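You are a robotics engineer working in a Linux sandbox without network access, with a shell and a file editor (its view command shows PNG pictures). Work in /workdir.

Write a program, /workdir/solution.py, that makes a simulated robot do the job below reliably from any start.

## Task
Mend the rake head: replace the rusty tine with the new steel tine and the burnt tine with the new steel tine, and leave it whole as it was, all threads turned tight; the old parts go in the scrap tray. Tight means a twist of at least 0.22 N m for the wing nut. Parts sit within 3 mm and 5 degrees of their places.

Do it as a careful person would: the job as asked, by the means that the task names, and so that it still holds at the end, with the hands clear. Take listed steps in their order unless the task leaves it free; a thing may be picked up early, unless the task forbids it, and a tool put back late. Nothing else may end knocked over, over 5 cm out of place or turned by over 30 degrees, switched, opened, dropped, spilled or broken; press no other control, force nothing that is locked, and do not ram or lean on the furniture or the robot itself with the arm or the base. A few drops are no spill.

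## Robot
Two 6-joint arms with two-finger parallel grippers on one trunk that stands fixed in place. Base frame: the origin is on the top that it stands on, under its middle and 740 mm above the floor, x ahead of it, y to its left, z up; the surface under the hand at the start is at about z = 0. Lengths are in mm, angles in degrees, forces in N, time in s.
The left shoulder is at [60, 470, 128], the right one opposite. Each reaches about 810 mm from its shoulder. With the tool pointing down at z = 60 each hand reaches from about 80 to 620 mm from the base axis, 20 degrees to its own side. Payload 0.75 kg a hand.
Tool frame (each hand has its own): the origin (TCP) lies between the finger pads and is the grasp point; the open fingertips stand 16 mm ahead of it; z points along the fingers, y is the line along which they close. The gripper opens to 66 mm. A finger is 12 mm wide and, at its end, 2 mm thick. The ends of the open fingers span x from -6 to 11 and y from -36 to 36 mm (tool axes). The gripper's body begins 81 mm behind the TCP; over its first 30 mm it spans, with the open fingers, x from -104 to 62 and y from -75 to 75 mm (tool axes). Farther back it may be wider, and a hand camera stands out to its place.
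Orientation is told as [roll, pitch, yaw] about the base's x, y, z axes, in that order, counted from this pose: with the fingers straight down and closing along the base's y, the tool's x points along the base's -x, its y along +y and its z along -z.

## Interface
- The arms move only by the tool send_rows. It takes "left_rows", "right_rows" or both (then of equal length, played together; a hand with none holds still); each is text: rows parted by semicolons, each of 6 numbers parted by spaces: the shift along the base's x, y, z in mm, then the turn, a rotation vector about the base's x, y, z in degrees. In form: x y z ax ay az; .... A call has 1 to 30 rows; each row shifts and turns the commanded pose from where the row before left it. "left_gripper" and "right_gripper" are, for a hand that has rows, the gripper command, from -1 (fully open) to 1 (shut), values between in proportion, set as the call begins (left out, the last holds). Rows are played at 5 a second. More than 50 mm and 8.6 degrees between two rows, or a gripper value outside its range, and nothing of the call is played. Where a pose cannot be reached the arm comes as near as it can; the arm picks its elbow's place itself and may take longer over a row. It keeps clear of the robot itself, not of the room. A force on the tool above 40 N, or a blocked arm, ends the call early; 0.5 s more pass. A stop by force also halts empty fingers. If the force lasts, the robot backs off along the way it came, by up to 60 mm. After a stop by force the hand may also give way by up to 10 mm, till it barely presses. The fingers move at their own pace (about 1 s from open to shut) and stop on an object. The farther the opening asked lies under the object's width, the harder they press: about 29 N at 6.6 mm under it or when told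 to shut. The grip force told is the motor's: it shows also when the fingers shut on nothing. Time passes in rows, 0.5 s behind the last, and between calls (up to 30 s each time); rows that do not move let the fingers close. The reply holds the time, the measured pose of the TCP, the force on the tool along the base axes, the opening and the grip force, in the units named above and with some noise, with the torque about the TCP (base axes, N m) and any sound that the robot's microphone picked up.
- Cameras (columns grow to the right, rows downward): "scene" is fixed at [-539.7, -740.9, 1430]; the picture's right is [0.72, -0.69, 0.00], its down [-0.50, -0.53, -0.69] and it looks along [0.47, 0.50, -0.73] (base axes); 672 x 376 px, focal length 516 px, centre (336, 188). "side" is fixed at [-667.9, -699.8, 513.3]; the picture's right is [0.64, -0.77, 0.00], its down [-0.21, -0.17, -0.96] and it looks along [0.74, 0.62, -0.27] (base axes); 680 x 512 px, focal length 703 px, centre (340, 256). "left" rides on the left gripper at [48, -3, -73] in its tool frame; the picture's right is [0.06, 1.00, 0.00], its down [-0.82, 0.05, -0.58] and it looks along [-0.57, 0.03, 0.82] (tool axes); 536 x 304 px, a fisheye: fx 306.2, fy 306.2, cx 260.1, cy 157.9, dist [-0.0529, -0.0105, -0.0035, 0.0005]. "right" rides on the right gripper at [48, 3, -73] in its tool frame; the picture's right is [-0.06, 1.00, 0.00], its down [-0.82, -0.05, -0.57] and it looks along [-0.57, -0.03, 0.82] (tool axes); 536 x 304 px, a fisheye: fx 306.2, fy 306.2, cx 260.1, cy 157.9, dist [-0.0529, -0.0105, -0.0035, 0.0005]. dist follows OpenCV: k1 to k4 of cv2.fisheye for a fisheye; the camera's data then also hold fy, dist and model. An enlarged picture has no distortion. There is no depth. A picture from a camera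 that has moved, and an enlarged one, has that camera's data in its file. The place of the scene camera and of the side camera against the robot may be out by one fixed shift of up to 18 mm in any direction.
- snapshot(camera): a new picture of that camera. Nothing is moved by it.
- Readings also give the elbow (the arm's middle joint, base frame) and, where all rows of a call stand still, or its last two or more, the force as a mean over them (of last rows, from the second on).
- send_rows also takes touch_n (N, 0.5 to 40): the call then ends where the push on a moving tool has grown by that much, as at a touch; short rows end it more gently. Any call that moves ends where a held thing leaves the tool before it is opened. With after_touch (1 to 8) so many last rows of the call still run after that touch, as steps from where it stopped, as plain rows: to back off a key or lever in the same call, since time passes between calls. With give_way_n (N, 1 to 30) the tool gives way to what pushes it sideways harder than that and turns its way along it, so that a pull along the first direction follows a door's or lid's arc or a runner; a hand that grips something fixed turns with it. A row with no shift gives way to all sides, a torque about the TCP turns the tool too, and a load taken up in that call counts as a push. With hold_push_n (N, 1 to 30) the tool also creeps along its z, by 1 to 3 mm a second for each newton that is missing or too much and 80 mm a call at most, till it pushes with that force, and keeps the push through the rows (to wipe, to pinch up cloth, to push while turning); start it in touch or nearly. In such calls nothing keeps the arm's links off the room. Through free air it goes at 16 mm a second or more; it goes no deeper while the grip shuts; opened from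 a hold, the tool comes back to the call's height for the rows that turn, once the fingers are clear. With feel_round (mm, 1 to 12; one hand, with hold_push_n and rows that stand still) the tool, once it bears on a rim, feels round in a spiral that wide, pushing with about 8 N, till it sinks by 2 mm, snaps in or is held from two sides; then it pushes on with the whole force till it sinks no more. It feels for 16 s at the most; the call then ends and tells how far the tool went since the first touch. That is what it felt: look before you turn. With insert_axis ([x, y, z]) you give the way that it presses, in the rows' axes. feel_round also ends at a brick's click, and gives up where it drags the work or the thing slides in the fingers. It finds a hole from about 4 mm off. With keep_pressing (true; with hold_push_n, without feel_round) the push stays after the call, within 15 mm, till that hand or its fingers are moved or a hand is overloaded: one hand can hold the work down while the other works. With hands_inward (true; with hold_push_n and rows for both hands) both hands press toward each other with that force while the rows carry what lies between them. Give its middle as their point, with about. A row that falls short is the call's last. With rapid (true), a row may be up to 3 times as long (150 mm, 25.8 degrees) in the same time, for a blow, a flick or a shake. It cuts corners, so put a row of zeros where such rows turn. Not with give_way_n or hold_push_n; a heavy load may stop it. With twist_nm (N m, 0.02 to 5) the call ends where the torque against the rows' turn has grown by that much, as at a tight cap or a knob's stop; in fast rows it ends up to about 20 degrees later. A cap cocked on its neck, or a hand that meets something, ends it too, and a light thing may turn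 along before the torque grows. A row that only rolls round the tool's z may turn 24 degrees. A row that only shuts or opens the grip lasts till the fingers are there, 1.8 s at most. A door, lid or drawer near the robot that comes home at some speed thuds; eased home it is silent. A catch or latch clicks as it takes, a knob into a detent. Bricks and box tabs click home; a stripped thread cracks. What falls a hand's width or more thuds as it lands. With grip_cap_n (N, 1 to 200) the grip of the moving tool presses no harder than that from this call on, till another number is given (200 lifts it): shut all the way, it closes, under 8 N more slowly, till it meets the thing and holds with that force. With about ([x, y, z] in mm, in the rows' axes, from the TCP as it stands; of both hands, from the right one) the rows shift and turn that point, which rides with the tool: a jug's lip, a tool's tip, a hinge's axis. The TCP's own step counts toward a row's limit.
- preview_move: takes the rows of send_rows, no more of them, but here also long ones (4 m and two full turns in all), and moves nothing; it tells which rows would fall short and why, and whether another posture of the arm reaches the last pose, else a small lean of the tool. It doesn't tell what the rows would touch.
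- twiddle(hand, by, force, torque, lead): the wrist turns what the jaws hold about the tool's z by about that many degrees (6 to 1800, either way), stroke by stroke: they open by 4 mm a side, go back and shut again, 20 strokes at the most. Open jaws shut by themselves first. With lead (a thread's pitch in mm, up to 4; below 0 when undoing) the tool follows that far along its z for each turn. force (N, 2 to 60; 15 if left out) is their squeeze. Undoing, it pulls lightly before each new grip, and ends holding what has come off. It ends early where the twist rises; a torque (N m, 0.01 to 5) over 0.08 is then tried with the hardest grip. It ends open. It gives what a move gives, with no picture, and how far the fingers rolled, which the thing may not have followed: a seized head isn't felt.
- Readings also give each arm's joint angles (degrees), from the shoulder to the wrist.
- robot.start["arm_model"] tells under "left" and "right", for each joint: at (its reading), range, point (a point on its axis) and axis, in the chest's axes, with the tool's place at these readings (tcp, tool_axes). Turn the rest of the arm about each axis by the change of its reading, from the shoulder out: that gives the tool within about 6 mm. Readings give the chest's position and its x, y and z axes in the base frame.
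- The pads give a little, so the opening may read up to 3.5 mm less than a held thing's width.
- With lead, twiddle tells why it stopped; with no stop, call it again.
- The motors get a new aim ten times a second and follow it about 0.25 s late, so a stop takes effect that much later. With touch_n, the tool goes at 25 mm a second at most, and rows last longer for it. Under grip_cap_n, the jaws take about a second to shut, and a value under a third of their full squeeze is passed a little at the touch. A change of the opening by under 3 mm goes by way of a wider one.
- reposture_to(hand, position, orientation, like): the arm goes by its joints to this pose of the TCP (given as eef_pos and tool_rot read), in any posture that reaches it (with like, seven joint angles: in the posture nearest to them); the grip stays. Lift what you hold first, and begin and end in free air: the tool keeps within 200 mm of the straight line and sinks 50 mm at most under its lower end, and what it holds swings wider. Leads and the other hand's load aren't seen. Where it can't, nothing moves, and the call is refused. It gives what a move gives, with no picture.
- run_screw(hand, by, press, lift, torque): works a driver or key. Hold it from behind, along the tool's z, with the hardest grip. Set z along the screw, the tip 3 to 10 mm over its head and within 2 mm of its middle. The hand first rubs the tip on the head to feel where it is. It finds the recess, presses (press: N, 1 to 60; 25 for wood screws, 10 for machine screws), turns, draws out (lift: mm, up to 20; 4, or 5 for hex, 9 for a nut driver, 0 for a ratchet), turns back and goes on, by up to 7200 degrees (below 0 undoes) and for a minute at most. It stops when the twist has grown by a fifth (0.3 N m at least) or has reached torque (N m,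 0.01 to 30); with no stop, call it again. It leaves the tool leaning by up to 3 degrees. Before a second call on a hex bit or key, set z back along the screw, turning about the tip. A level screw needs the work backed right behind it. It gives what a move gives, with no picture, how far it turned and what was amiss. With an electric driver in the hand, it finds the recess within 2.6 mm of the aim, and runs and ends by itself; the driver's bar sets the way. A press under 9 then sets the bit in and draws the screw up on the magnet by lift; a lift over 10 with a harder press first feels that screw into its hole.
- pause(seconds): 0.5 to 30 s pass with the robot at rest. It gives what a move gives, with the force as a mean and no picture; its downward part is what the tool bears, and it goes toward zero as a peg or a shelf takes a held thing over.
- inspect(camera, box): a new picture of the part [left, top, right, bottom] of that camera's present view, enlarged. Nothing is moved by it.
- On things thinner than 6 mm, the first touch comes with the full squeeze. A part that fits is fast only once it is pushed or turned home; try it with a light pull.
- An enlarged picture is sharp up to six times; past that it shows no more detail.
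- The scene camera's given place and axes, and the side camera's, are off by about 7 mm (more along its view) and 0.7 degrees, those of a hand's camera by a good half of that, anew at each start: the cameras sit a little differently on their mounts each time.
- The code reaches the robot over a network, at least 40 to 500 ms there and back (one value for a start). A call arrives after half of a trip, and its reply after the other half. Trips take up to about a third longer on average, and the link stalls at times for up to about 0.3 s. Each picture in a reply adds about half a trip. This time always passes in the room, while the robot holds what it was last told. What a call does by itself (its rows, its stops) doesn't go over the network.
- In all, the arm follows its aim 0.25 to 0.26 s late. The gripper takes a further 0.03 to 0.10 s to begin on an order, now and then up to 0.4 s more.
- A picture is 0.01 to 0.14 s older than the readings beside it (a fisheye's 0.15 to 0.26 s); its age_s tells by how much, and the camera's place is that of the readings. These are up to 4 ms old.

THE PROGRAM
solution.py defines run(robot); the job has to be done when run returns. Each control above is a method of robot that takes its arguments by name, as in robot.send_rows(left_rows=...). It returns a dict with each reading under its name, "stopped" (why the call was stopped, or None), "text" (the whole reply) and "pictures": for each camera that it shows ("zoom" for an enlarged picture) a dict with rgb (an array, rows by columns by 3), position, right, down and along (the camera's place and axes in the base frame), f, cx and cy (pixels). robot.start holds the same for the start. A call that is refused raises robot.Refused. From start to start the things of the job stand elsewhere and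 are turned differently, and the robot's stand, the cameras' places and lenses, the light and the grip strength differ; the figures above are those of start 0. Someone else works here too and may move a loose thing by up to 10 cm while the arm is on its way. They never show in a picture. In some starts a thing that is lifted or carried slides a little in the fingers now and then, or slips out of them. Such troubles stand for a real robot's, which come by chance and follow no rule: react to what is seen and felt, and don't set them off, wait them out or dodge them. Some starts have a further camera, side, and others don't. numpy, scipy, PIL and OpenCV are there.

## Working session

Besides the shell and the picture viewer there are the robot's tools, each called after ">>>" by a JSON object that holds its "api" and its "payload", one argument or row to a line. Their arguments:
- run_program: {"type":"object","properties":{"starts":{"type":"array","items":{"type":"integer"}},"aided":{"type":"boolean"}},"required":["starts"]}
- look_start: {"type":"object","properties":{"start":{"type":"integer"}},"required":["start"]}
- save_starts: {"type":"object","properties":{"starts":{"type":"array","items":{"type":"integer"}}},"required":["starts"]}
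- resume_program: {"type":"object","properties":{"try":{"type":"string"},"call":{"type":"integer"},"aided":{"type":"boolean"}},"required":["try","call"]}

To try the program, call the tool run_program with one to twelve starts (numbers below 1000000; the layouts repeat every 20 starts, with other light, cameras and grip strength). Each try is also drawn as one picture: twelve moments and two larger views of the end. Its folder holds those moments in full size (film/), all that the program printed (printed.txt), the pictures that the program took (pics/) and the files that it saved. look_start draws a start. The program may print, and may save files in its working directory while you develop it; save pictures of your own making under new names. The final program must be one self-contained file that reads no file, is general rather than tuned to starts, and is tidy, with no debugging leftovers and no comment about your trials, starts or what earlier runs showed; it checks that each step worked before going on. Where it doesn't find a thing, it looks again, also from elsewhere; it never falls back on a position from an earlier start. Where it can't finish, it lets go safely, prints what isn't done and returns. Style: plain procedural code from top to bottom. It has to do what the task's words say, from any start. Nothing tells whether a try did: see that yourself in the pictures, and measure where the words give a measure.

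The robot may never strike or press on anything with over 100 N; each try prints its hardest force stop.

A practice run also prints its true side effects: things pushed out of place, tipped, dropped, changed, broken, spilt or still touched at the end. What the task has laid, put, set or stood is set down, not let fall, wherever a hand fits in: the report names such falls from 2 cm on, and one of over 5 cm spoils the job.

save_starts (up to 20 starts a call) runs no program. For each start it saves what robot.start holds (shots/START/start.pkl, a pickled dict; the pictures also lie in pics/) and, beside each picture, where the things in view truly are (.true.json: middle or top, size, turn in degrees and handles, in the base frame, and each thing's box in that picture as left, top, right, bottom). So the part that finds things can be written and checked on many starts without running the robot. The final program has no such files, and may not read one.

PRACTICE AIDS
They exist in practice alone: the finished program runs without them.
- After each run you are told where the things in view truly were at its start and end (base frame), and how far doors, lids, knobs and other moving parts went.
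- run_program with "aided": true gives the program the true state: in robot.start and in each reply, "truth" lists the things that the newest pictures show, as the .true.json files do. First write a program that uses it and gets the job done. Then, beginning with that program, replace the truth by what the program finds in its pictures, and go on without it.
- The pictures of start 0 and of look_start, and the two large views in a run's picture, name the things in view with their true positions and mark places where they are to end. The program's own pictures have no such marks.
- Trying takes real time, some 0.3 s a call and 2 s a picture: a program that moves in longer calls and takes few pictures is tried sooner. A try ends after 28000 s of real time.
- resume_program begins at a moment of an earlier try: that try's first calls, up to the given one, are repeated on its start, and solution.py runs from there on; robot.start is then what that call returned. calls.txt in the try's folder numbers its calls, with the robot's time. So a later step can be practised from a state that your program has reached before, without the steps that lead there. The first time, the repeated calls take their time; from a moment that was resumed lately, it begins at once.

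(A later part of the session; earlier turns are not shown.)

```bash
cd /workdir && wc -l src/*.py dev/*.py && cat src/a_base.py src/a_shapes.py src/b_model.py
```

```text
    86 src/a_base.py
   111 src/a_shapes.py
   157 src/b_model.py
   301 src/c_sight.py
   186 src/d_move.py
   600 src/e_job.py
    16 src/y_run.py
    66 dev/base.py
    31 dev/cal.py
    23 dev/e1.py
    19 dev/e2.py
    28 dev/e3.py
    19 dev/e4.py
    17 dev/e5.py
    23 dev/e6.py
    42 dev/fing.py
    40 dev/geo.py
    97 dev/harness.py
    30 dev/kin.py
    55 dev/lib1.py
    41 dev/off.py
    16 dev/pnp.py
    13 dev/reach.py
    22 dev/t1.py
    26 dev/t2.py
    14 dev/t3.py
     7 dev/t4.py
    37 dev/t5.py
   102 dev/v.py
   110 dev/vis0.py
  2335 total
"""Mends the rake head: wing nuts off, keeper strip off, two tines changed, strip on, nuts tight.

Lengths are in mm, angles in degrees, poses are 4 x 4 matrices in the base frame. One Kalman filter
holds the errors of the joint readings, the cameras' mounts and the poses of all things. It is fed
by the edges that the hand cameras see, and every move is made in its corrected coordinates.
"""
import cv2
import numpy as np
from scipy.linalg import block_diag
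from scipy.ndimage import gaussian_filter1d
from scipy.spatial.transform import Rotation

HANDS = ('left', 'right')
JOINTS = [0, 1, 3, 4, 5, 6]
RAD = np.pi / 180
UP = np.array([0., 0., 1.])
DOWN = np.diag([-1., 1., -1.])

WORLD = {}  # the robot, its last reading, and the filter's state and covariance
ARM = {}    # for each hand: its model, angles, commanded pose and friction
THING = {}  # for each thing: its shape, what carries it, its pose on that, its slot in the state


# ---------------------------------------------------------------- geometry

def rot(vector):
    return cv2.Rodrigues(np.asarray(vector, float) * RAD)[0]


def rotvec(rotation):
    return Rotation.from_matrix(rotation).as_rotvec(degrees=True)


def frame(position=(0, 0, 0), rotation=np.eye(3)):
    pose = np.eye(4)
    pose[:3, :3], pose[:3, 3] = rotation, position
    return pose


def apply(pose, points):
    return np.asarray(points, float) @ pose[:3, :3].T + pose[:3, 3]


def inverse(pose):
    return frame(-pose[:3, 3] @ pose[:3, :3], pose[:3, :3].T)


def skew(v):
    return np.array([[0, -v[2], v[1]], [v[2], 0, -v[0]], [-v[1], v[0], 0]])


def norm(vectors):
    return np.linalg.norm(vectors, axis=-1)


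def unit(vectors):
    return vectors / (norm(vectors)[..., None] + 1e-9)


def squared_up(rotation):
    u, _, v = np.linalg.svd(rotation)
    return u @ v


def yaw_of(pose):
    """The heading of a pose, read from its y axis so that it suits things and hands alike."""
    return np.arctan2(-pose[0, 1], pose[1, 1]) / RAD


def tilt_of(pose):
    return np.arccos(np.clip(pose[2, 2], -1, 1)) / RAD


def upright(position, yaw=0.):
    return frame(position, rot(UP * yaw))


def raised(pose, height):
    return frame(UP * height) @ pose


def gap(pose, goal):
    """The shift and the turn that lead from a pose to a goal."""
    return np.r_[goal[:3, 3] - pose[:3, 3], rotvec(goal[:3, :3] @ pose[:3, :3].T)]


# ---------------------------------------------------------------- the shapes of the things

TABLE, GREEN, TAN, BROWN, RED, UNKNOWN = range(6)
CHROMA = np.array([[-.22, .22], [-.38, -.2], [.2, -.42], [.42, -.5], [.75, -.05], [0, 0]])  # log R/G, log B/G

STUDS = (-160, 0, 160)
TINE_HOLES = range(-180, 181, 40)
BEAM_TOP, STRIP_SEAT, NUT_SEAT, STUD_TOP = 108, 120, 134, 148
TINE_LENGTH, HEAD_HEIGHT, HEAD_WIDTH = 97, 12, 13
STRIP_WIDTH, STRIP_HEIGHT, NUT_SPAN, PITCH = 30, 14, 40, 1.25


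def outline(corners, spacing, *more):
    """Samples (point, direction, and whatever more is given) along a line of corners."""
    rows = []
    for a, b in zip(np.array(corners[:-1], float), np.array(corners[1:], float)):
        count = max(1, round(norm(b - a) / spacing))
        rows += [[*a + (b - a) * (i + .5) / count, *unit(b - a), *more] for i in range(count)]
    return rows


def rectangle(x0, x1, y0, y1, z):
    return [(x0, y0, z), (x0, y1, z), (x1, y1, z), (x1, y0, z), (x0, y0, z)]


def lathe(profile, rims):
    """The contour of a turned part, from its (radius, height) profile and the corners that show as rims.

    A sample shows while the cosine between its facing and the way to the eye is within its two bounds.
    """
    rows = []
    for i, ((r0, z0), (r1, z1)) in enumerate(zip(profile, profile[1:])):
        for angle in np.arange(0, 360, 10):
            turn = rot(UP * angle)
            facing = turn @ unit(np.array([z0 - z1, 0., r1 - r0]))
            rows += outline([turn @ (r0, 0, z0), turn @ (r1, 0, z1)], 1.5, *facing, -.07, .07)
            rows += [[*turn @ (profile[k][0], 0, profile[k][1]), *turn[:, 1], *facing, 0, 1]
                     for k in (i, i + 1) if rims.get(k) in (i, 'both')]
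    return rows


def wings(profile, half):
    """The contour of two flat wings along y, from their (radius, height) profile and half thickness."""
    rows = []
    for side in (-1, 1):
        for x in (-half, half):
            rows += outline([(x, side * r, z) for r, z in profile], 1.2, np.sign(x), 0, 0, 0, 1)
        for (r0, z0), (r1, z1) in zip(profile, profile[1:]):
            corners = [(-half, side * r0, z0), (-half, side * r1, z1), (half, side * r1, z1), (half, side * r0, z0)]
            rows += outline(corners + corners[:1], 1.5, *unit(np.array([0., side * (z0 - z1), r1 - r0])), .1, 1)
    return rows


def mirrored(boxes):
    return [box for k, x0, x1, y0, y1, z0, z1 in boxes
            for box in ((k, x0, x1, y0, y1, z0, z1), (k, x0, x1, -y1, -y0, z0, z1))]


def shape(boxes, contour=(), patches=()):
    """Boxes are (colour, x0, x1, y0, y1, z0, z1); those of a known colour give edges.

    Patches are (colour, x0, x1, y0, y1, z): flat faces by which the thing is told from afar.
    """
    edges, hull = [], []
    for colour, x0, x1, y0, y1, z0, z1 in boxes:
        if colour != UNKNOWN:
            posts = [[(x, y, z0), (x, y, z1)] for x in (x0, x1) for y in (y0, y1)]
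            for corners in posts + [rectangle(x0, x1, y0, y1, z) for z in (z0, z1)]:
                edges += outline(corners, 3.5, 0)
        hull += [(x, y, z) for x in np.linspace(x0, x1, 2 + int(x1 - x0) // 20)
                 for y in np.linspace(y0, y1, 2 + int(y1 - y0) // 20) for z in np.linspace(z0, z1, 2 + int(z1 - z0) // 30)]
    return dict(boxes=np.array(boxes, float), edges=np.array(edges), hull=np.array(hull), contour=np.array(contour),
                patches=patches)


STAND = shape([(BROWN, -45, 45, -250, 250, 0, 12), (BROWN, 45, 154, -25, 25, 0, 12),
               (UNKNOWN, 126, 156, -27, 27, 12, 100)]
              + mirrored([(BROWN, -34.6, 34.6, 197.4, 235.3, 12, 80), (BROWN, -34.6, -21, 197.4, 235.3, 80, 99.6),
                          (BROWN, 21, 34.6, 197.4, 235.3, 80, 99.6), (BROWN, -21, 21, 221, 235.3, 80, 99.6)]),
              patches=[(GREEN, -15, 15, -205, 205, NUT_SEAT), (GREEN, 20, 150, -13, 13, 102)])
RAKE = shape([(TAN, -20, 20, -220, 220, 80, BEAM_TOP), (UNKNOWN, 20, 152, -14, 14, 80, BEAM_TOP)]
             + [(UNKNOWN, -4, 4, y - 4, y + 4, BEAM_TOP, STUD_TOP) for y in STUDS]
             + [(UNKNOWN, -6.5, 6.5, y - 6.5, y + 6.5, BEAM_TOP, STRIP_SEAT - .1) for y in TINE_HOLES]
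             + [(UNKNOWN, -4, 4, y - 4, y + 4, 23, 80) for y in TINE_HOLES])
STRIP = shape([(GREEN, -15, 15, -205, 205, 0, STRIP_HEIGHT)], patches=[(GREEN, -15, 15, -205, 205, 10)])
BLOCK = shape([(BROWN, -45, 45, -50, 50, 0, 70)], patches=[(BROWN, -45, 45, -50, 50, 70)])
TRAY = shape(mirrored([(UNKNOWN, -75, 75, 74, 80, 0, 30)]) + [(UNKNOWN, x, x + 6, -80, 80, 0, 30) for x in (-75, 69)],
             patches=[(RED, -75, 75, -80, 80, 25)])
HAND = shape([(UNKNOWN, -104, 62, -75, 75, -125, -81)]
             + mirrored([(UNKNOWN, -5, 11, 27, 37, -5, 16), (UNKNOWN, -17, 17, 30, 52, -81, -5)]))
TRUNK = shape([(UNKNOWN, -50, 50, -50, 50, 0, 700)]
              + mirrored([(UNKNOWN, -45, 165, 365, 575, 0, 70), (UNKNOWN, -10, 130, 400, 540, 70, 250)]))
NUT = shape([(UNKNOWN, -8.5, 8.5, -8.5, 8.5, 0, 11), (UNKNOWN, -2.2, 2.2, -20, 20, 2, 21)],
            lathe([(4.6, 10.7), (8.1, 10.4), (8.4, 9.7), (8.4, 0)], {0: 0, 1: 0, 3: 2})
            + wings([(6.5, 10.7), (12.1, 20), (17, 21), (20, 17.6), (19.6, 10.8), (14, 3.8), (8.3, 2.2)], 2.15))
TINE = shape([(UNKNOWN, -6.5, 6.5, -6.5, 6.5, -HEAD_HEIGHT, 0), (UNKNOWN, -3.5, 3.5, -3.5, 3.5, -TINE_LENGTH, -HEAD_HEIGHT)],
             lathe([(4.5, 0), (5.5, -.3), (6.5, -1.5), (6.5, -12), (3.4, -12.1), (3.4, -80), (.6, -97)], {1: 0, 3: 2}))
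HOLE = shape([], lathe([(4.6, 0), (6, 0)], {0: 0}))
STUD = shape([], lathe([(2.8, 0), (2.9, 0), (4, -1.5), (4, -14)], {0: 0}))


def fingers(opening):
    """The outline of the dark fingertips in the hand's own camera, with the step in brightness across it."""
    rows, y = [], opening / 2 - .19
    for side in (-1, 1):
        for corners in ([(8.5, y, 16), (-1.07, y, 16.1), (-12.26, y + 3.2, -14)],
                        [(12.8, y + 10.7, -4), (8.5, y + 2.95, 16)]):
            rows += outline([(x, side * across, z) for x, across, z in corners], 1.5, -side * .5)[1:-1]
    return dict(shape([]), edges=np.array(rows))


# ---------------------------------------------------------------- the arms and the filter

JOINT_OFFSET = [1.5, 1.5, 1.5, 2.5, 2.5, 4]  # spread of each reading's fixed error
JOINT_FLEX = [0, .8, .8, .4, .5, 0]          # ... of its error under the arm's weight
JOINT_DRIFT = [.1, .12, .15, .2, .2, .25]    # ... of what changes from posture to posture
JOINT_PLAY = [.1, .05, .05, .1, .1, .15]     # ... of what changes with the way it last turned
DEAD_BAND = [.3, .7, .3, .15, .2, .15]        # first guess of how far friction holds a joint back


def kinematics(hand, angles):
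    """The tool's pose at these angles, and the twist that one degree of each joint gives."""
    arm, pose, twists = ARM[hand], np.eye(4), []
    for axis, point, angle in zip(arm['axes'], arm['points'], angles - arm['zero']):
        direction, turn = pose[:3, :3] @ axis, rot(axis * angle)
        twists.append([*skew(apply(pose, point)) @ direction * RAD, *direction])
        pose = pose @ frame(point - turn @ point, turn)
    return pose @ arm['tool'], np.array(twists).T


def jacobian(twists, point):
    return np.vstack([twists[:3] - skew(point) @ twists[3:] * RAD, twists[3:]])


def angles_for(hand, goal, angles):
    """The joint angles near the given ones that put the tool at the goal, or None."""
    for _ in range(25):
        pose, twists = kinematics(hand, angles)
        error = gap(pose, goal)
        if np.abs(error).max() < .005:
            return angles
        step = np.linalg.lstsq(jacobian(twists, pose[:3, 3]), error, rcond=None)[0]
        angles = angles + step * min(1, 15 / np.abs(step).max())
    return None


def levers(hand, angles):
    """How hard the hand's weight turns each joint, as a share of the most it can."""
    pose, twists = kinematics(hand, angles)
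    return jacobian(twists, apply(pose, (0, 0, -100)))[2] / RAD / 500


def misreading(hand, angles):
    """The matrix that turns an arm's part of the state into the errors of its joint readings."""
    return np.hstack([np.eye(6), np.eye(6), np.diag(levers(hand, angles)), np.diag(ARM[hand]['heading'])])


def joint_errors(hand, angles):
    return misreading(hand, angles) @ WORLD['state'][ARM[hand]['slot']]


def new_slot(spread):
    start = len(WORLD['state'])
    WORLD['state'] = np.r_[WORLD['state'], np.zeros(len(spread))]
    WORLD['cov'] = block_diag(WORLD['cov'], np.diag(np.square(spread)))
    return np.arange(start, start + len(spread))


def note(name, form, on, pose, spread=0):
    """Notes a thing afresh at a pose on its carrier (None: the table), known to within a spread."""
    slot = THING[name]['slot'] if name in THING else new_slot(np.zeros(6))
    WORLD['state'][slot] = WORLD['cov'][slot] = WORLD['cov'][:, slot] = 0
    THING[name] = dict(shape=form, on=on, pose=pose, slot=slot)
    loosen(name, spread)


def loosen(name, spread):
    slot = THING[name]['slot']
    WORLD['cov'][slot, slot] += np.square(spread)


def hand_over(name, on, spread=0):
    """Lets another carrier take a thing where it is now."""
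    note(name, THING[name]['shape'], on, inverse(pose_of(on)) @ pose_of(name), spread)


def locate(name):
    """The true pose of a hand or a thing, and the twist that each number of the state gives it."""
    state = WORLD['state']
    if name is None:
        return np.eye(4), np.zeros((6, len(state)))
    if name in HANDS:
        arm, effect = ARM[name], np.zeros((6, len(state)))
        matrix = misreading(name, arm['angles'])
        pose, twists = kinematics(name, arm['angles'] + matrix @ state[arm['slot']])
        effect[:, arm['slot']] = twists @ matrix
        return pose, effect
    thing = THING[name]
    pose, effect = locate(thing['on'])
    offset = state[thing['slot']]
    pose = pose @ thing['pose'] @ frame(offset[:3], rot(offset[3:]))
    turn = pose[:3, :3]
    effect[:, thing['slot']] += np.block([[turn, skew(pose[:3, 3]) @ turn * RAD], [0 * turn, turn]])
    return pose, effect


def pose_of(name):
    return locate(name)[0]


def set_read_pose(hand, pose, guess):
    """Takes in a new reading of a tool's pose; the farther it went, the less its drift is known."""
    arm = ARM[hand]
    angles = angles_for(hand, pose, guess)
    angles = guess if angles is None else angles
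    moved = angles - arm['angles']
    arm['heading'] = np.clip(arm['heading'] + moved / .15, -1, 1)
    kept, slot = np.exp(-norm(moved * [1, 1, 1, .5, .5, .1]) / 60), arm['slot'][:6]
    WORLD['state'][slot] *= kept
    WORLD['cov'][slot] *= kept
    WORLD['cov'][:, slot] *= kept
    WORLD['cov'][slot, slot] += (1 - kept ** 2) * np.square(JOINT_DRIFT)
    arm['angles'] = angles


def read_pose(reading, hand):
    turn = Rotation.from_euler('xyz', reading[hand + '_tool_rot'], degrees=True).as_matrix()
    return frame(reading[hand + '_eef_pos'], turn @ DOWN)


def camera_pose(picture):
    return frame(picture['position'], squared_up(np.column_stack([picture[k] for k in ('right', 'down', 'along')])))


def reading_of(hand, name):
    return WORLD['reading'][hand + '_' + name]


def take_reading(reading):
    WORLD['reading'] = reading
    for hand in HANDS:
        set_read_pose(hand, read_pose(reading, hand), np.array(reading_of(hand, 'joint angles'))[JOINTS])


def set_up(robot):
    start = robot.start
    WORLD.update(robot=robot, reading=start, state=np.zeros(0), cov=np.zeros((0, 0)))
    ARM.clear()
    THING.clear()
    chest = frame(start['chest position'], squared_up(np.transpose(start['chest axes'])))
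    for hand in HANDS:
        model, pose, picture = start['arm_model'][hand], read_pose(start, hand), start['pictures'][hand]
        axes, points, zero, limits = (np.array(model[k], float)[JOINTS] for k in ('axis', 'point', 'at', 'range'))
        ARM[hand] = dict(
            axes=unit(axes) @ chest[:3, :3].T, points=apply(chest, points), zero=zero, limits=limits,
            tool=chest @ frame(model['tcp'], squared_up(np.transpose(model['tool_axes']))),
            angles=zero, heading=np.zeros(6), lens=lens_of(picture), mount=inverse(pose) @ camera_pose(picture),
            lag_weight=np.tile(np.diag([.1, .05, .3]), (6, 1, 1)), lag_sum=np.outer(DEAD_BAND, [0, 0, .3]),
            command=frame(pose[:3, 3], DOWN if tilt_of(pose) > 176 and abs(yaw_of(pose)) < 2 else pose[:3, :3]),
            slot=new_slot(JOINT_DRIFT + JOINT_OFFSET + JOINT_FLEX + JOINT_PLAY))
        mount = ARM[hand]['mount']
        note(hand + ' mount', shape([]), hand, frame(mount[:3, 3]), [3, 3, 4, .5, .5, .5])
        note(hand + ' camera', shape([]), hand + ' mount', frame(rotation=mount[:3, :3]))
        note(hand + ' body', HAND, hand, frame())
    note('trunk', TRUNK, None, frame())
    take_reading(start)
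```

```bash
cd /workdir && cat src/c_sight.py src/d_move.py
```

```text
# ---------------------------------------------------------------- pictures

def lens_of(picture):
    return dict(f=picture['f'], centre=np.array([picture['cx'], picture['cy']]) - .5, dist=picture.get('dist'),
                size=np.array(picture['rgb'].shape[1::-1]))


def fisheye(angle, k):
    s = angle * angle
    return 1 + s * (k[0] + s * (k[1] + s * (k[2] + s * k[3])))


def project(view, points):
    q = apply(inverse(view['pose']), points)
    if view['dist'] is None:
        scale = 1 / np.maximum(q[..., 2], 1e-3)
    else:
        radius = norm(q[..., :2]) + 1e-9
        angle = np.arctan2(radius, q[..., 2])
        scale = np.where(angle < 1.35, angle * fisheye(angle, view['dist']), 100) / radius
    return q[..., :2] * (scale * view['f'])[..., None] + view['centre']


def rays(view, pixels):
    plane = (pixels - view['centre']) / view['f']
    if view['dist'] is not None:
        radius = angle = norm(plane) + 1e-9
        for _ in range(6):
            angle = np.minimum(radius / fisheye(angle, view['dist']), 1.5)
        plane = plane * (np.tan(angle) / radius)[..., None]
    return unit(np.concatenate([plane, np.ones_like(plane[..., :1])], -1)) @ view['pose'][:3, :3].T


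def sample(image, pixels):
    """The image at a two-dimensional array of pixel places; zero outside of it."""
    return cv2.remap(image, np.clip(pixels, -9, 9999).astype(np.float32), None, cv2.INTER_LINEAR)


def chroma(rgb):
    level = np.log(rgb + 6)
    return level[..., ::2] - level[..., 1:2]


def features(rgb):
    return np.concatenate([np.log(rgb.mean(-1, keepdims=True) + 20), chroma(rgb)], -1)


def view_of(hand, picture):
    set_read_pose(hand, camera_pose(picture) @ inverse(ARM[hand]['mount']), ARM[hand]['angles'])
    return dict(lens_of(picture), hand=hand, rgb=picture['rgb'].astype(np.float32), pose=pose_of(hand + ' camera'))


def take(hand, around=None, width=170):
    """A new picture from a hand: the whole view, or so many pixels round a point, enlarged."""
    if around is None:
        return view_of(hand, WORLD['robot'].snapshot(camera=hand)['pictures'][hand])
    lens = dict(ARM[hand]['lens'], pose=pose_of(hand + ' camera'))
    corner = np.clip(project(lens, around) - width / 2, 0, lens['size'] - width).astype(int).tolist()
    box = corner + [corner[0] + width, corner[1] + width]
    return view_of(hand, WORLD['robot'].inspect(camera=hand, box=box)['pictures']['zoom'])


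# ---------------------------------------------------------------- fitting the shapes to their edges

def solids(leave_out=()):
    """The boxes of the things, each lot with the transform that leads into its frame."""
    return {name: (inverse(pose_of(name)), thing['shape']['boxes'])
            for name, thing in THING.items() if len(thing['shape']['boxes']) and name not in leave_out}


def cast(bodies, origin, directions):
    """How far each ray goes among the bodies, and the colour that it meets."""
    reach = np.where(directions[:, 2] < -1e-3, -origin[2] / np.minimum(directions[:, 2], -1e-3), np.inf)
    colour = np.where(reach < 900, TABLE, UNKNOWN)
    for into, boxes in bodies:
        local = (directions @ into[:3, :3].T + 1e-9)[:, None]
        low, high = ((boxes[:, k::2] - apply(into, origin)) / local for k in (1, 2))
        enter, leave = np.minimum(low, high).max(-1), np.maximum(low, high).min(-1)
        hits = np.where((leave > enter) & (enter > 0), enter, np.inf)
        colour = np.where(hits.min(1) < reach, boxes[hits.argmin(1), 0].astype(int), colour)
        reach = np.minimum(reach, hits.min(1))
    return reach, colour


def visible_edges(view, name, bodies):
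    """The edge samples of a thing that should show, with the change of colour expected across each."""
    pose, eye = pose_of(name), view['pose'][:3, 3]
    edges = THING[name]['shape']['edges']
    local, along, brightness = edges[:, :3], edges[:, 3:6] @ pose[:3, :3].T, edges[:, 6]
    points = apply(pose, local)
    pixels, distance = project(view, points), norm(points - eye)
    tangent = project(view, points + along / 2) - pixels
    keep = (pixels > 4).all(1) & (pixels < view['size'] - 5).all(1) & (norm(tangent) > .1 * view['f'] / distance)
    local, points, pixels, distance, brightness, tangent = (
        a[keep] for a in (local, points, pixels, distance, brightness, unit(tangent)))
    normal = tangent[:, ::-1] * [1, -1]
    others = [body for other, body in bodies.items() if other != name]
    by_colour = brightness == 0
    keep = cast(others, eye, unit(points - eye))[0] > distance - .5
    keep &= ~by_colour | (cast(bodies.values(), eye, unit(points - eye))[0] > distance - .3)
    far_a, a, b, far_b = (cast(bodies.values(), eye, rays(view, pixels + normal * s))[1] for s in (-3, -.3, .3, 3))
    keep &= ~by_colour | ((a != b) & (a != UNKNOWN) & (b != UNKNOWN) & (a == far_a) & (b == far_b))
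    change = np.column_stack([brightness, (CHROMA[b] - CHROMA[a]) * by_colour[:, None]])
    return [a[keep] for a in (local, pixels, tangent, normal, change)]


def match_edges(view, pixels, tangent, normal, change, reach):
    """Where each edge really lies, sought along its normal, and whether it was found."""
    steps = np.arange(-np.ceil(reach.max()) - 5, np.ceil(reach.max()) + 5.1, .5)
    line = pixels[:, None] + steps[None, :, None] * normal[:, None]
    profile = sum(sample(view['rgb'], line + k * tangent[:, None]) for k in (-1, 0, 1)) / 3
    smooth = gaussian_filter1d(profile, 1.5, axis=1)
    feature = features(smooth)
    rise, way = feature[:, 8:] - feature[:, :-8], unit(change)
    strength = (rise * way[:, None]).sum(-1) - .7 * np.abs(np.cross(rise, way[:, None])[..., 0])
    strength = strength / norm(change)[:, None]
    score = np.tanh(strength) * np.exp(-.3 * (steps[4:-4] / reach[:, None]) ** 2)
    best = np.where(np.abs(steps[4:-4]) <= reach[:, None], score, -1).argmax(1).clip(2, len(steps) - 11)
    rows = np.arange(len(best))
    window = profile[rows[:, None], best[:, None] + np.arange(-2, 11)]
    a, b = window[:, :2].mean(1), window[:, -2:].mean(1)
    by_colour = change[:, 0] == 0
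    axis = unit(np.where(by_colour[:, None], unit(b) - unit(a), b - a))
    contrast = ((b - a) * axis).sum(1)
    share = (((window - a[:, None]) * axis[:, None]).sum(-1) / np.maximum(contrast, 1e-3)[:, None]).clip(-.1, 1.1)
    offset = steps[best + 4] + (.5 - share.mean(1)) * 6.5
    found = (strength[rows, best] > .3) & (contrast > 4) & (~by_colour | (np.minimum(a.max(1), b.max(1)) > 35))
    return pixels + normal * offset[:, None], found


def linearise(view, name, local, normal):
    """The pixels of a thing's points, and how each number of the state moves them along the normals."""
    view['pose'], camera_effect = locate(view['hand'] + ' camera')
    pose, effect = locate(name)
    points = apply(pose, local)
    pixels = project(view, points)
    slope = np.column_stack([((project(view, points + step / 100) - pixels) * normal).sum(1) * 100
                             for step in np.eye(3)])
    return pixels, np.hstack([slope, np.cross(points, slope) * RAD]) @ (effect - camera_effect), norm(slope)


def update(prior, slopes, errors, weights):
    """One step of the iterated Kalman filter; returns the covariance that would follow."""
    cov, information = WORLD['cov'], (slopes.T * weights) @ slopes
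    cov = np.linalg.solve(np.eye(len(cov)) + cov @ information, cov)
    WORLD['state'] = prior + cov @ ((slopes.T * weights) @ (errors + slopes @ (WORLD['state'] - prior)))
    return (cov + cov.T) / 2


def fit(view, names, needed=()):
    """Fits the named things to a picture. It is undone unless the needed ones were seen well."""
    prior, cov, share = WORLD['state'].copy(), WORLD['cov'], {}
    for narrowing in (1, .6, .35, .2, .1, 0):
        view['pose'], bodies, matches = pose_of(view['hand'] + ' camera'), solids([view['hand'] + ' body', 'trunk']), {}
        for name in names:
            local, pixels, tangent, normal, change = visible_edges(view, name, bodies)
            if len(local) >= 8:
                slopes = linearise(view, name, local, normal)[1]
                spread = np.sqrt(((slopes @ WORLD['cov']) * slopes).sum(1).clip(0))
                reach = 3 + narrowing * np.minimum(3 * spread, 45)
                seen, found = match_edges(view, pixels, tangent, normal, change, reach)
                matches[name] = local, normal, seen, found, reach
        for softness in (2, 4, 7) if matches else ():
            parts = []
            for name, (local, normal, seen, found, reach) in matches.items():
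                pixels, slopes, scale = linearise(view, name, local, normal)
                error, noise = ((seen - pixels) * normal).sum(1), np.hypot(.4, .15 * scale)
                width = np.maximum(reach / softness, 1.5 * noise)
                parts.append((slopes, error, found / (1 + (error / width) ** 2) ** 2 / (2 * width) ** 2))
                share[name] = np.mean(found & (np.abs(error) < 2 * noise))
            cov = update(prior, *(np.concatenate(part) for part in zip(*parts)))
    view.update(share=share, matches=matches)
    good = bool(matches) and all(name in matches and share[name] > .3 for name in needed)
    WORLD.update(dict(cov=cov) if good else dict(state=prior))
    view['pose'] = pose_of(view['hand'] + ' camera')
    return good


def pinpoint(view, name, spread, rounds=6, floor=-1):
    """Moves a small steel part, within a spread, onto its contour in a picture; returns how well it shows.

    Whatever of it is below the floor is taken as hidden.
    """
    start, contour, spread = pose_of(name), THING[name]['shape']['contour'], np.array(spread, float)
    eye, draw = view['pose'][:3, 3], np.random.default_rng(0)
    scale = view['f'] / norm(start[:3, 3] - eye)
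    mean, width, shown = np.zeros(6), np.eye(6), 0.
    for blur in np.geomspace(.55 * scale, 1, rounds).clip(1):
        image = features(cv2.GaussianBlur(view['rgb'], None, blur))
        slopes = [cv2.Sobel(image, -1, *way) * blur / 8 for way in ((1, 0), (0, 1))]
        pose = start @ frame((mean * spread)[:3], rot((mean * spread)[3:]))
        points = apply(pose, contour[:, :3])
        facing = (contour[:, 6:9] @ pose[:3, :3].T * unit(eye - points)).sum(1)
        pixels = project(view, points)
        tangent = project(view, points + contour[:, 3:6] @ pose[:3, :3].T / 2) - pixels
        keep = (facing > contour[:, 9]) & (facing < contour[:, 10]) & (points[:, 2] > floor)
        keep &= (pixels > 2).all(1) & (pixels < view['size'] - 3).all(1)
        if keep.sum() < 12:
            return 0.
        weight, (tx, ty) = norm(tangent[keep]), unit(tangent[keep]).T[..., None]
        trials = mean + draw.normal(size=(1200, 6)) @ width.T
        turns = Rotation.from_rotvec((trials * spread)[:, 3:], degrees=True).as_matrix()
        places = project(view, apply(start, contour[keep, :3] @ turns.swapaxes(1, 2) + (trials * spread)[:, None, :3]))
        gx, gy = (sample(slope, places) for slope in slopes)
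        strength = (norm(gx * ty - gy * tx) - norm(gx * tx + gy * ty)).clip(0)
        scores = strength / (strength + .04) @ weight / weight.sum()
        best = np.argsort(.002 * (trials ** 2).sum(1) - scores)[:40]
        width = np.linalg.cholesky(1.2 * np.cov(trials[best].T) + .1 * width @ width.T)
        mean, shown = trials[best].mean(0), scores[best].mean()
    thing = THING[name]
    pose = start @ frame((mean * spread)[:3], rot((mean * spread)[3:]))
    note(name, thing['shape'], thing['on'], inverse(pose_of(thing['on'])) @ pose)
    return shown


def anchor(view, name, form, place, spread=1.5, floor=-1):
    """Pinpoints a stud or a hole of a thing and tells the filter where it shows; returns whether it does."""
    note('mark', form, name, frame(place))
    good = pinpoint(view, 'mark', [spread, spread, 0, 0, 0, 0], floor=floor) > .4
    seen = project(view, pose_of('mark')[:3, 3])
    del THING['mark']
    if good:
        pixels, slopes, scale = linearise(view, name, np.array([place, place], float), np.eye(2))
        WORLD['cov'] = update(WORLD['state'], slopes, seen - pixels[0], 1 / (.15 * scale) ** 2)
        view['pose'] = pose_of(view['hand'] + ' camera')
    return good


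def look(hand, around=None, needed=()):
    """Takes a picture and fits all the wooden parts to it; view['good'] tells if the needed ones showed."""
    view = take(hand, around)
    view['good'] = fit(view, [name for name, thing in THING.items() if len(thing['shape']['edges'])], needed)
    return view


# ---------------------------------------------------------------- finding things from afar

def colour_map(view, colour):
    """1 where a picture has the colour, -1 where it has another, 0 where it is too dark to tell."""
    rgb = cv2.GaussianBlur(view['rgb'], None, 1)
    nearest = norm(chroma(rgb)[:, :, None] - CHROMA).argmin(-1)
    same = np.isin(nearest, [TAN, BROWN] if colour == BROWN else [colour])
    return np.where(rgb.max(-1) < 45, 0, 2 * same - 1).astype(np.float32)


def table_grid(height, step):
    x, y = np.meshgrid(np.arange(0, 600, step), np.arange(-700, 700, step), indexing='ij')
    return np.stack([x, y, np.full(x.shape, float(height))], -1)


def distance_to(bodies, points):
    """How far each point is from the nearest of the bodies."""
    least = np.full(points.shape[:-1], np.inf)
    for into, boxes in bodies:
        local = apply(into, points)[..., None, :]
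        least = np.minimum(least, norm(np.maximum(boxes[:, 1::2] - local, local - boxes[:, 2::2]).clip(0)).min(-1))
    return least


def search(view, name, form, yaws, step=4):
    """The upright pose on the table at which a shape's patches best meet a picture's colours, or None."""
    places = table_grid(0, step)
    scores = np.zeros((len(yaws), *places.shape[:2]), np.float32)
    others = solids([name, 'left body', 'right body'] + [n for n in THING if carrier_of(n) == name])
    for weight, (colour, x0, x1, y0, y1, height) in zip((1, .25), form['patches']):
        evidence = sample(colour_map(view, colour), project(view, table_grid(height, step)))
        half = int(np.hypot(max(-x0, x1), max(-y0, y1)) + 20) // step
        cells = np.stack(np.meshgrid(*[np.arange(-half, half + 1) * step] * 2, [0], indexing='ij'), -1)[:, :, 0]
        for score, yaw in zip(scores, yaws):
            local = cells @ rot(UP * yaw)
            outside = np.maximum(np.array([x0, y0]) - local[..., :2], local[..., :2] - [x1, y1]).max(-1)
            inner, ring = outside < 0, (outside > step) & (outside < 18)
            kernel = (inner / inner.sum() - .7 * ring / ring.sum()).astype(np.float32)
            score += weight * cv2.filter2D(evidence, -1, kernel, borderType=cv2.BORDER_CONSTANT)
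    scores[:, distance_to(others.values(), places) < 25] = -1
    turn, i, j = np.unravel_index(scores.argmax(), scores.shape)
    return upright(places[i, j], yaws[turn]) if scores.max() > .65 else None


def carrier_of(name):
    """The hand or the thing on the table that a thing rests on in the end."""
    return name if name in HANDS or THING[name]['on'] is None else carrier_of(THING[name]['on'])


def sighted(view, name, seen):
    """Tells the filter that a picture shows a thing at about this place and heading."""
    pose, effect = locate(name)
    slopes = jacobian(effect - locate(view['hand'] + ' camera')[1], pose[:3, 3])[[0, 1, 5]]
    WORLD['cov'] = update(WORLD['state'], slopes, gap(pose, seen)[[0, 1, 5]], 1 / np.square([5, 5, 2]))
    view['pose'] = pose_of(view['hand'] + ' camera')


def find(view, name, form, yaws):
    """Notes a loose thing afresh where a picture shows it on the table; returns whether it does."""
    seen = search(view, name, form, yaws)
    if seen is not None:
        note(name, form, None, seen, [50, 50, 0, 0, 0, 20])
        sighted(view, name, seen)
    return seen is not None


# ---------------------------------------------------------------- moving

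def send(hand, poses, **options):
    """Plays a list of commanded poses; returns why that stopped early, or None."""
    arm = ARM[hand]
    for first in range(0, len(poses), 30):
        part = poses[first:first + 30]
        rows = [' '.join('%.3f' % value for value in gap(a, b)) for a, b in zip([arm['command']] + part, part)]
        reading = WORLD['robot'].send_rows(**{hand + '_rows': '; '.join(rows)}, **options)
        take_reading(reading)
        arm['command'] = read_pose(reading, hand) if reading['stopped'] else part[-1]
        if reading['stopped']:
            return reading['stopped']
    return None


def jaws(hand, opening):
    return {hand + '_gripper': 1 - opening / 33}


def grip(hand, opening):
    """Opens or shuts a hand; returns the opening that it reached."""
    send(hand, [ARM[hand]['command']], **jaws(hand, opening))
    return reading_of(hand, 'gripper_width')


def true_angles(hand):
    return ARM[hand]['angles'] + joint_errors(hand, ARM[hand]['angles'])


def lag_of(hand):
    """How far each joint stands behind its command."""
    arm = ARM[hand]
    aim = angles_for(hand, arm['command'], arm['angles'])
    return np.zeros(6) if aim is None else aim - arm['angles']


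def friction(hand, angles):
    """Each joint's sag at these angles and its dead band, as learnt from the moves so far."""
    terms = np.linalg.solve(ARM[hand]['lag_weight'], ARM[hand]['lag_sum'][..., None])[..., 0]
    return terms[:, 0] + terms[:, 1] * levers(hand, angles), terms[:, 2].clip(.05)


def learn_friction(hand, way):
    arm = ARM[hand]
    terms = np.column_stack([np.ones(6), levers(hand, arm['angles']), way]) * np.abs(way)[:, None]
    arm['lag_weight'] = arm['lag_weight'] + terms[:, :, None] * terms[:, None]
    arm['lag_sum'] = arm['lag_sum'] + terms * lag_of(hand)[:, None]


def follow(hand, path, lead=.9, **options):
    """Takes the joints along a path of true angles, commanding each ahead by its friction."""
    angles, true = ARM[hand]['angles'], true_angles(hand)
    sag, band = friction(hand, angles)
    ahead, error, poses = np.clip((lag_of(hand) - sag) / band, -1.5, 1.5), joint_errors(hand, true), []
    last = angles
    for target in path:
        target = angles + target - true - joint_errors(hand, target) + error
        way = np.sign(target - last) * (np.abs(target - last) > .03)
        ahead = np.where((way != 0) & (ahead * way < lead - .3), way * lead, ahead)
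        poses.append(kinematics(hand, target + friction(hand, target)[0] + band * ahead)[0])
        last = target
    return send(hand, poses + poses[-1:], **options)


def within_limits(hand, angles):
    if angles is None:
        return False
    low, high = ARM[hand]['limits'].T
    read = angles - WORLD['state'][ARM[hand]['slot']][6:12]
    return bool(np.all((read > low + [3, 3, 25, 3, 3, 3]) & (read < high - 3)))


def posture_for(hand, goal):
    """The joint angles, elbow up, at which a hand reaches a pose, or None."""
    arm = ARM[hand]
    seed = np.array([0, 15, 85, 0, 80, 0.])
    ahead, wanted = (point - arm['points'][0] for point in (kinematics(hand, seed)[0][:3, 3], goal[:3, 3]))
    seed[0] = (np.arctan2(wanted[1], wanted[0]) - np.arctan2(ahead[1], ahead[0])) / RAD * arm['axes'][0, 2]
    seed[5] = gap(kinematics(hand, seed)[0], goal)[3:] @ kinematics(hand, seed)[1][3:, 5]
    angles = angles_for(hand, goal, seed)
    angles = None if angles is None else (angles + 180) % 360 - 180
    return angles if within_limits(hand, angles) else None


def straight(hand, angles, goal, speed):
    """The joint angles along a straight line to a goal, rolling the way that the wrist allows, or None."""
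    start = kinematics(hand, angles)[0]
    across = np.cross(start[:3, 2], goal[:3, 2])
    swing = unit(across) * np.arctan2(norm(across), start[:3, 2] @ goal[:3, 2]) / RAD
    short, shift = rotvec(start[:3, :3].T @ rot(-swing) @ goal[:3, :3])[2], goal[:3, 3] - start[:3, 3]
    for roll in (short, short - 360 * np.sign(short)):
        path, count = [angles], int(max(norm(shift) / speed, np.hypot(norm(swing), roll) / 6.5)) + 1
        for f in np.arange(1, count + 1) / count:
            pose = frame(start[:3, 3] + shift * f, rot(swing * f) @ start[:3, :3] @ rot(UP * roll * f))
            path.append(angles_for(hand, pose, path[-1]))
            if not within_limits(hand, path[-1]):
                break
        else:
            return path[1:]
    return None


def route(hand, goals, speed):
    path = [true_angles(hand)]
    for goal in goals:
        leg = straight(hand, path[-1], goal, speed)
        if leg is None:
            return None
        path += leg
    return path[1:]


def require(condition, complaint):
    if not condition:
        raise RuntimeError(complaint)


def move(hand, *goals, speed=12, **options):
    """Moves a hand in straight lines through true poses; returns why it stopped early, or None."""
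    path = route(hand, goals, speed)
    require(path, 'the %s hand cannot reach its goal' % hand)
    return follow(hand, path, **options)


def settle(hand, goal, point=(0, 0, 0), tolerance=.6):
    """Brings a point of the tool exactly to where it is in the goal, the last of the way by the wrist."""
    for _ in range(8):
        pose, twists = kinematics(hand, true_angles(hand))
        error = np.r_[apply(goal, point) - apply(pose, point), gap(pose, goal)[3:]]
        if norm(error[:2]) < tolerance and abs(error[2]) < 1.5 and norm(error[3:5]) < 1.3 and abs(error[5]) < tolerance:
            break
        if norm(error[:2]) > 3.5 or abs(error[2]) > 4 or norm(error[3:5]) > 1.3:
            move(hand, goal)
            continue
        joints, rows = ([3, 4, 5], [0, 1, 5]) if abs(error[2]) < 1.2 else ([1, 3, 4, 5], [0, 1, 2, 5])
        step = np.zeros(6)
        step[joints] = np.linalg.solve(jacobian(twists, apply(pose, point))[np.ix_(rows, joints)], error[rows])
        follow(hand, [true_angles(hand) + step], lead=.7)


def load_of(hand):
    """Points on a hand and on what it carries, in the tool's frame."""
    into = inverse(pose_of(hand))
    return np.vstack([apply(into @ pose_of(name), thing['shape']['hull']) for name, thing in THING.items()
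                      if carrier_of(name) == hand and len(thing['shape']['hull'])])


def obstacles(hand, leave_out=()):
    return solids([name for name in THING if carrier_of(name) == hand] + list(leave_out)).values()


def travel(hand, goal, speed=35, **options):
    """Takes a hand through free air to a goal, by the simplest way that keeps clear of all things."""
    start, load, bodies = pose_of(hand), load_of(hand), obstacles(hand)
    margin = min(20, *(distance_to(bodies, apply(pose, load)).min() - 1.5 for pose in (start, goal)))
    ways = []
    for height in (0, 170, 210, 250, 300):
        for out, back in ((0, 0), (1, 0), (0, 1), (1, 1)):
            leave, arrive = (raised(pose, max(0, height - pose[2, 3])) for pose in (start, goal))
            turn_off, turn_in = frame((-80 * out, 0, 0)) @ leave, frame((-80 * back, 0, 0)) @ arrive
            stops = [start, leave, turn_off, turn_in, arrive, goal]
            ways.append([b for a, b in zip(stops, stops[1:]) if b is goal or norm(gap(a, b)) > 1])
    best = (-1, None)
    for way in ways:
        path = route(hand, way, speed)
        if path:
            poses = [kinematics(hand, (a + b) / 2)[0] for a, b in zip(path, path[1:])] + [goal]
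            best = max(best, (min(distance_to(bodies, apply(pose, load)).min() for pose in poses), path), key=lambda b: b[0])
            if best[0] >= margin:
                break
    room, path = best
    require(path and room >= min(margin, 5), 'the %s hand has no free way' % hand)
    require(not follow(hand, path, **options), 'the %s hand was stopped on its way' % hand)
    if len(path) > 2:
        last, before = path[-1] - path[-2], path[-2] - path[-3]
        learn_friction(hand, np.sign(last) * (np.abs(last) > .5) * (last * before > 0))


def roll(hand, degrees, opening, wait, rise=0., **options):
    """Turns the last joint alone, anticlockwise from above, after so many rows' time for the jaws."""
    start, count = ARM[hand]['command'], int(abs(degrees) / 23) + 1
    poses = [raised(start, rise * f) @ frame(rotation=rot(-UP * degrees * f)) for f in np.arange(1, count + 1) / count]
    return send(hand, [start] * wait + poses, **jaws(hand, opening), **options)
```

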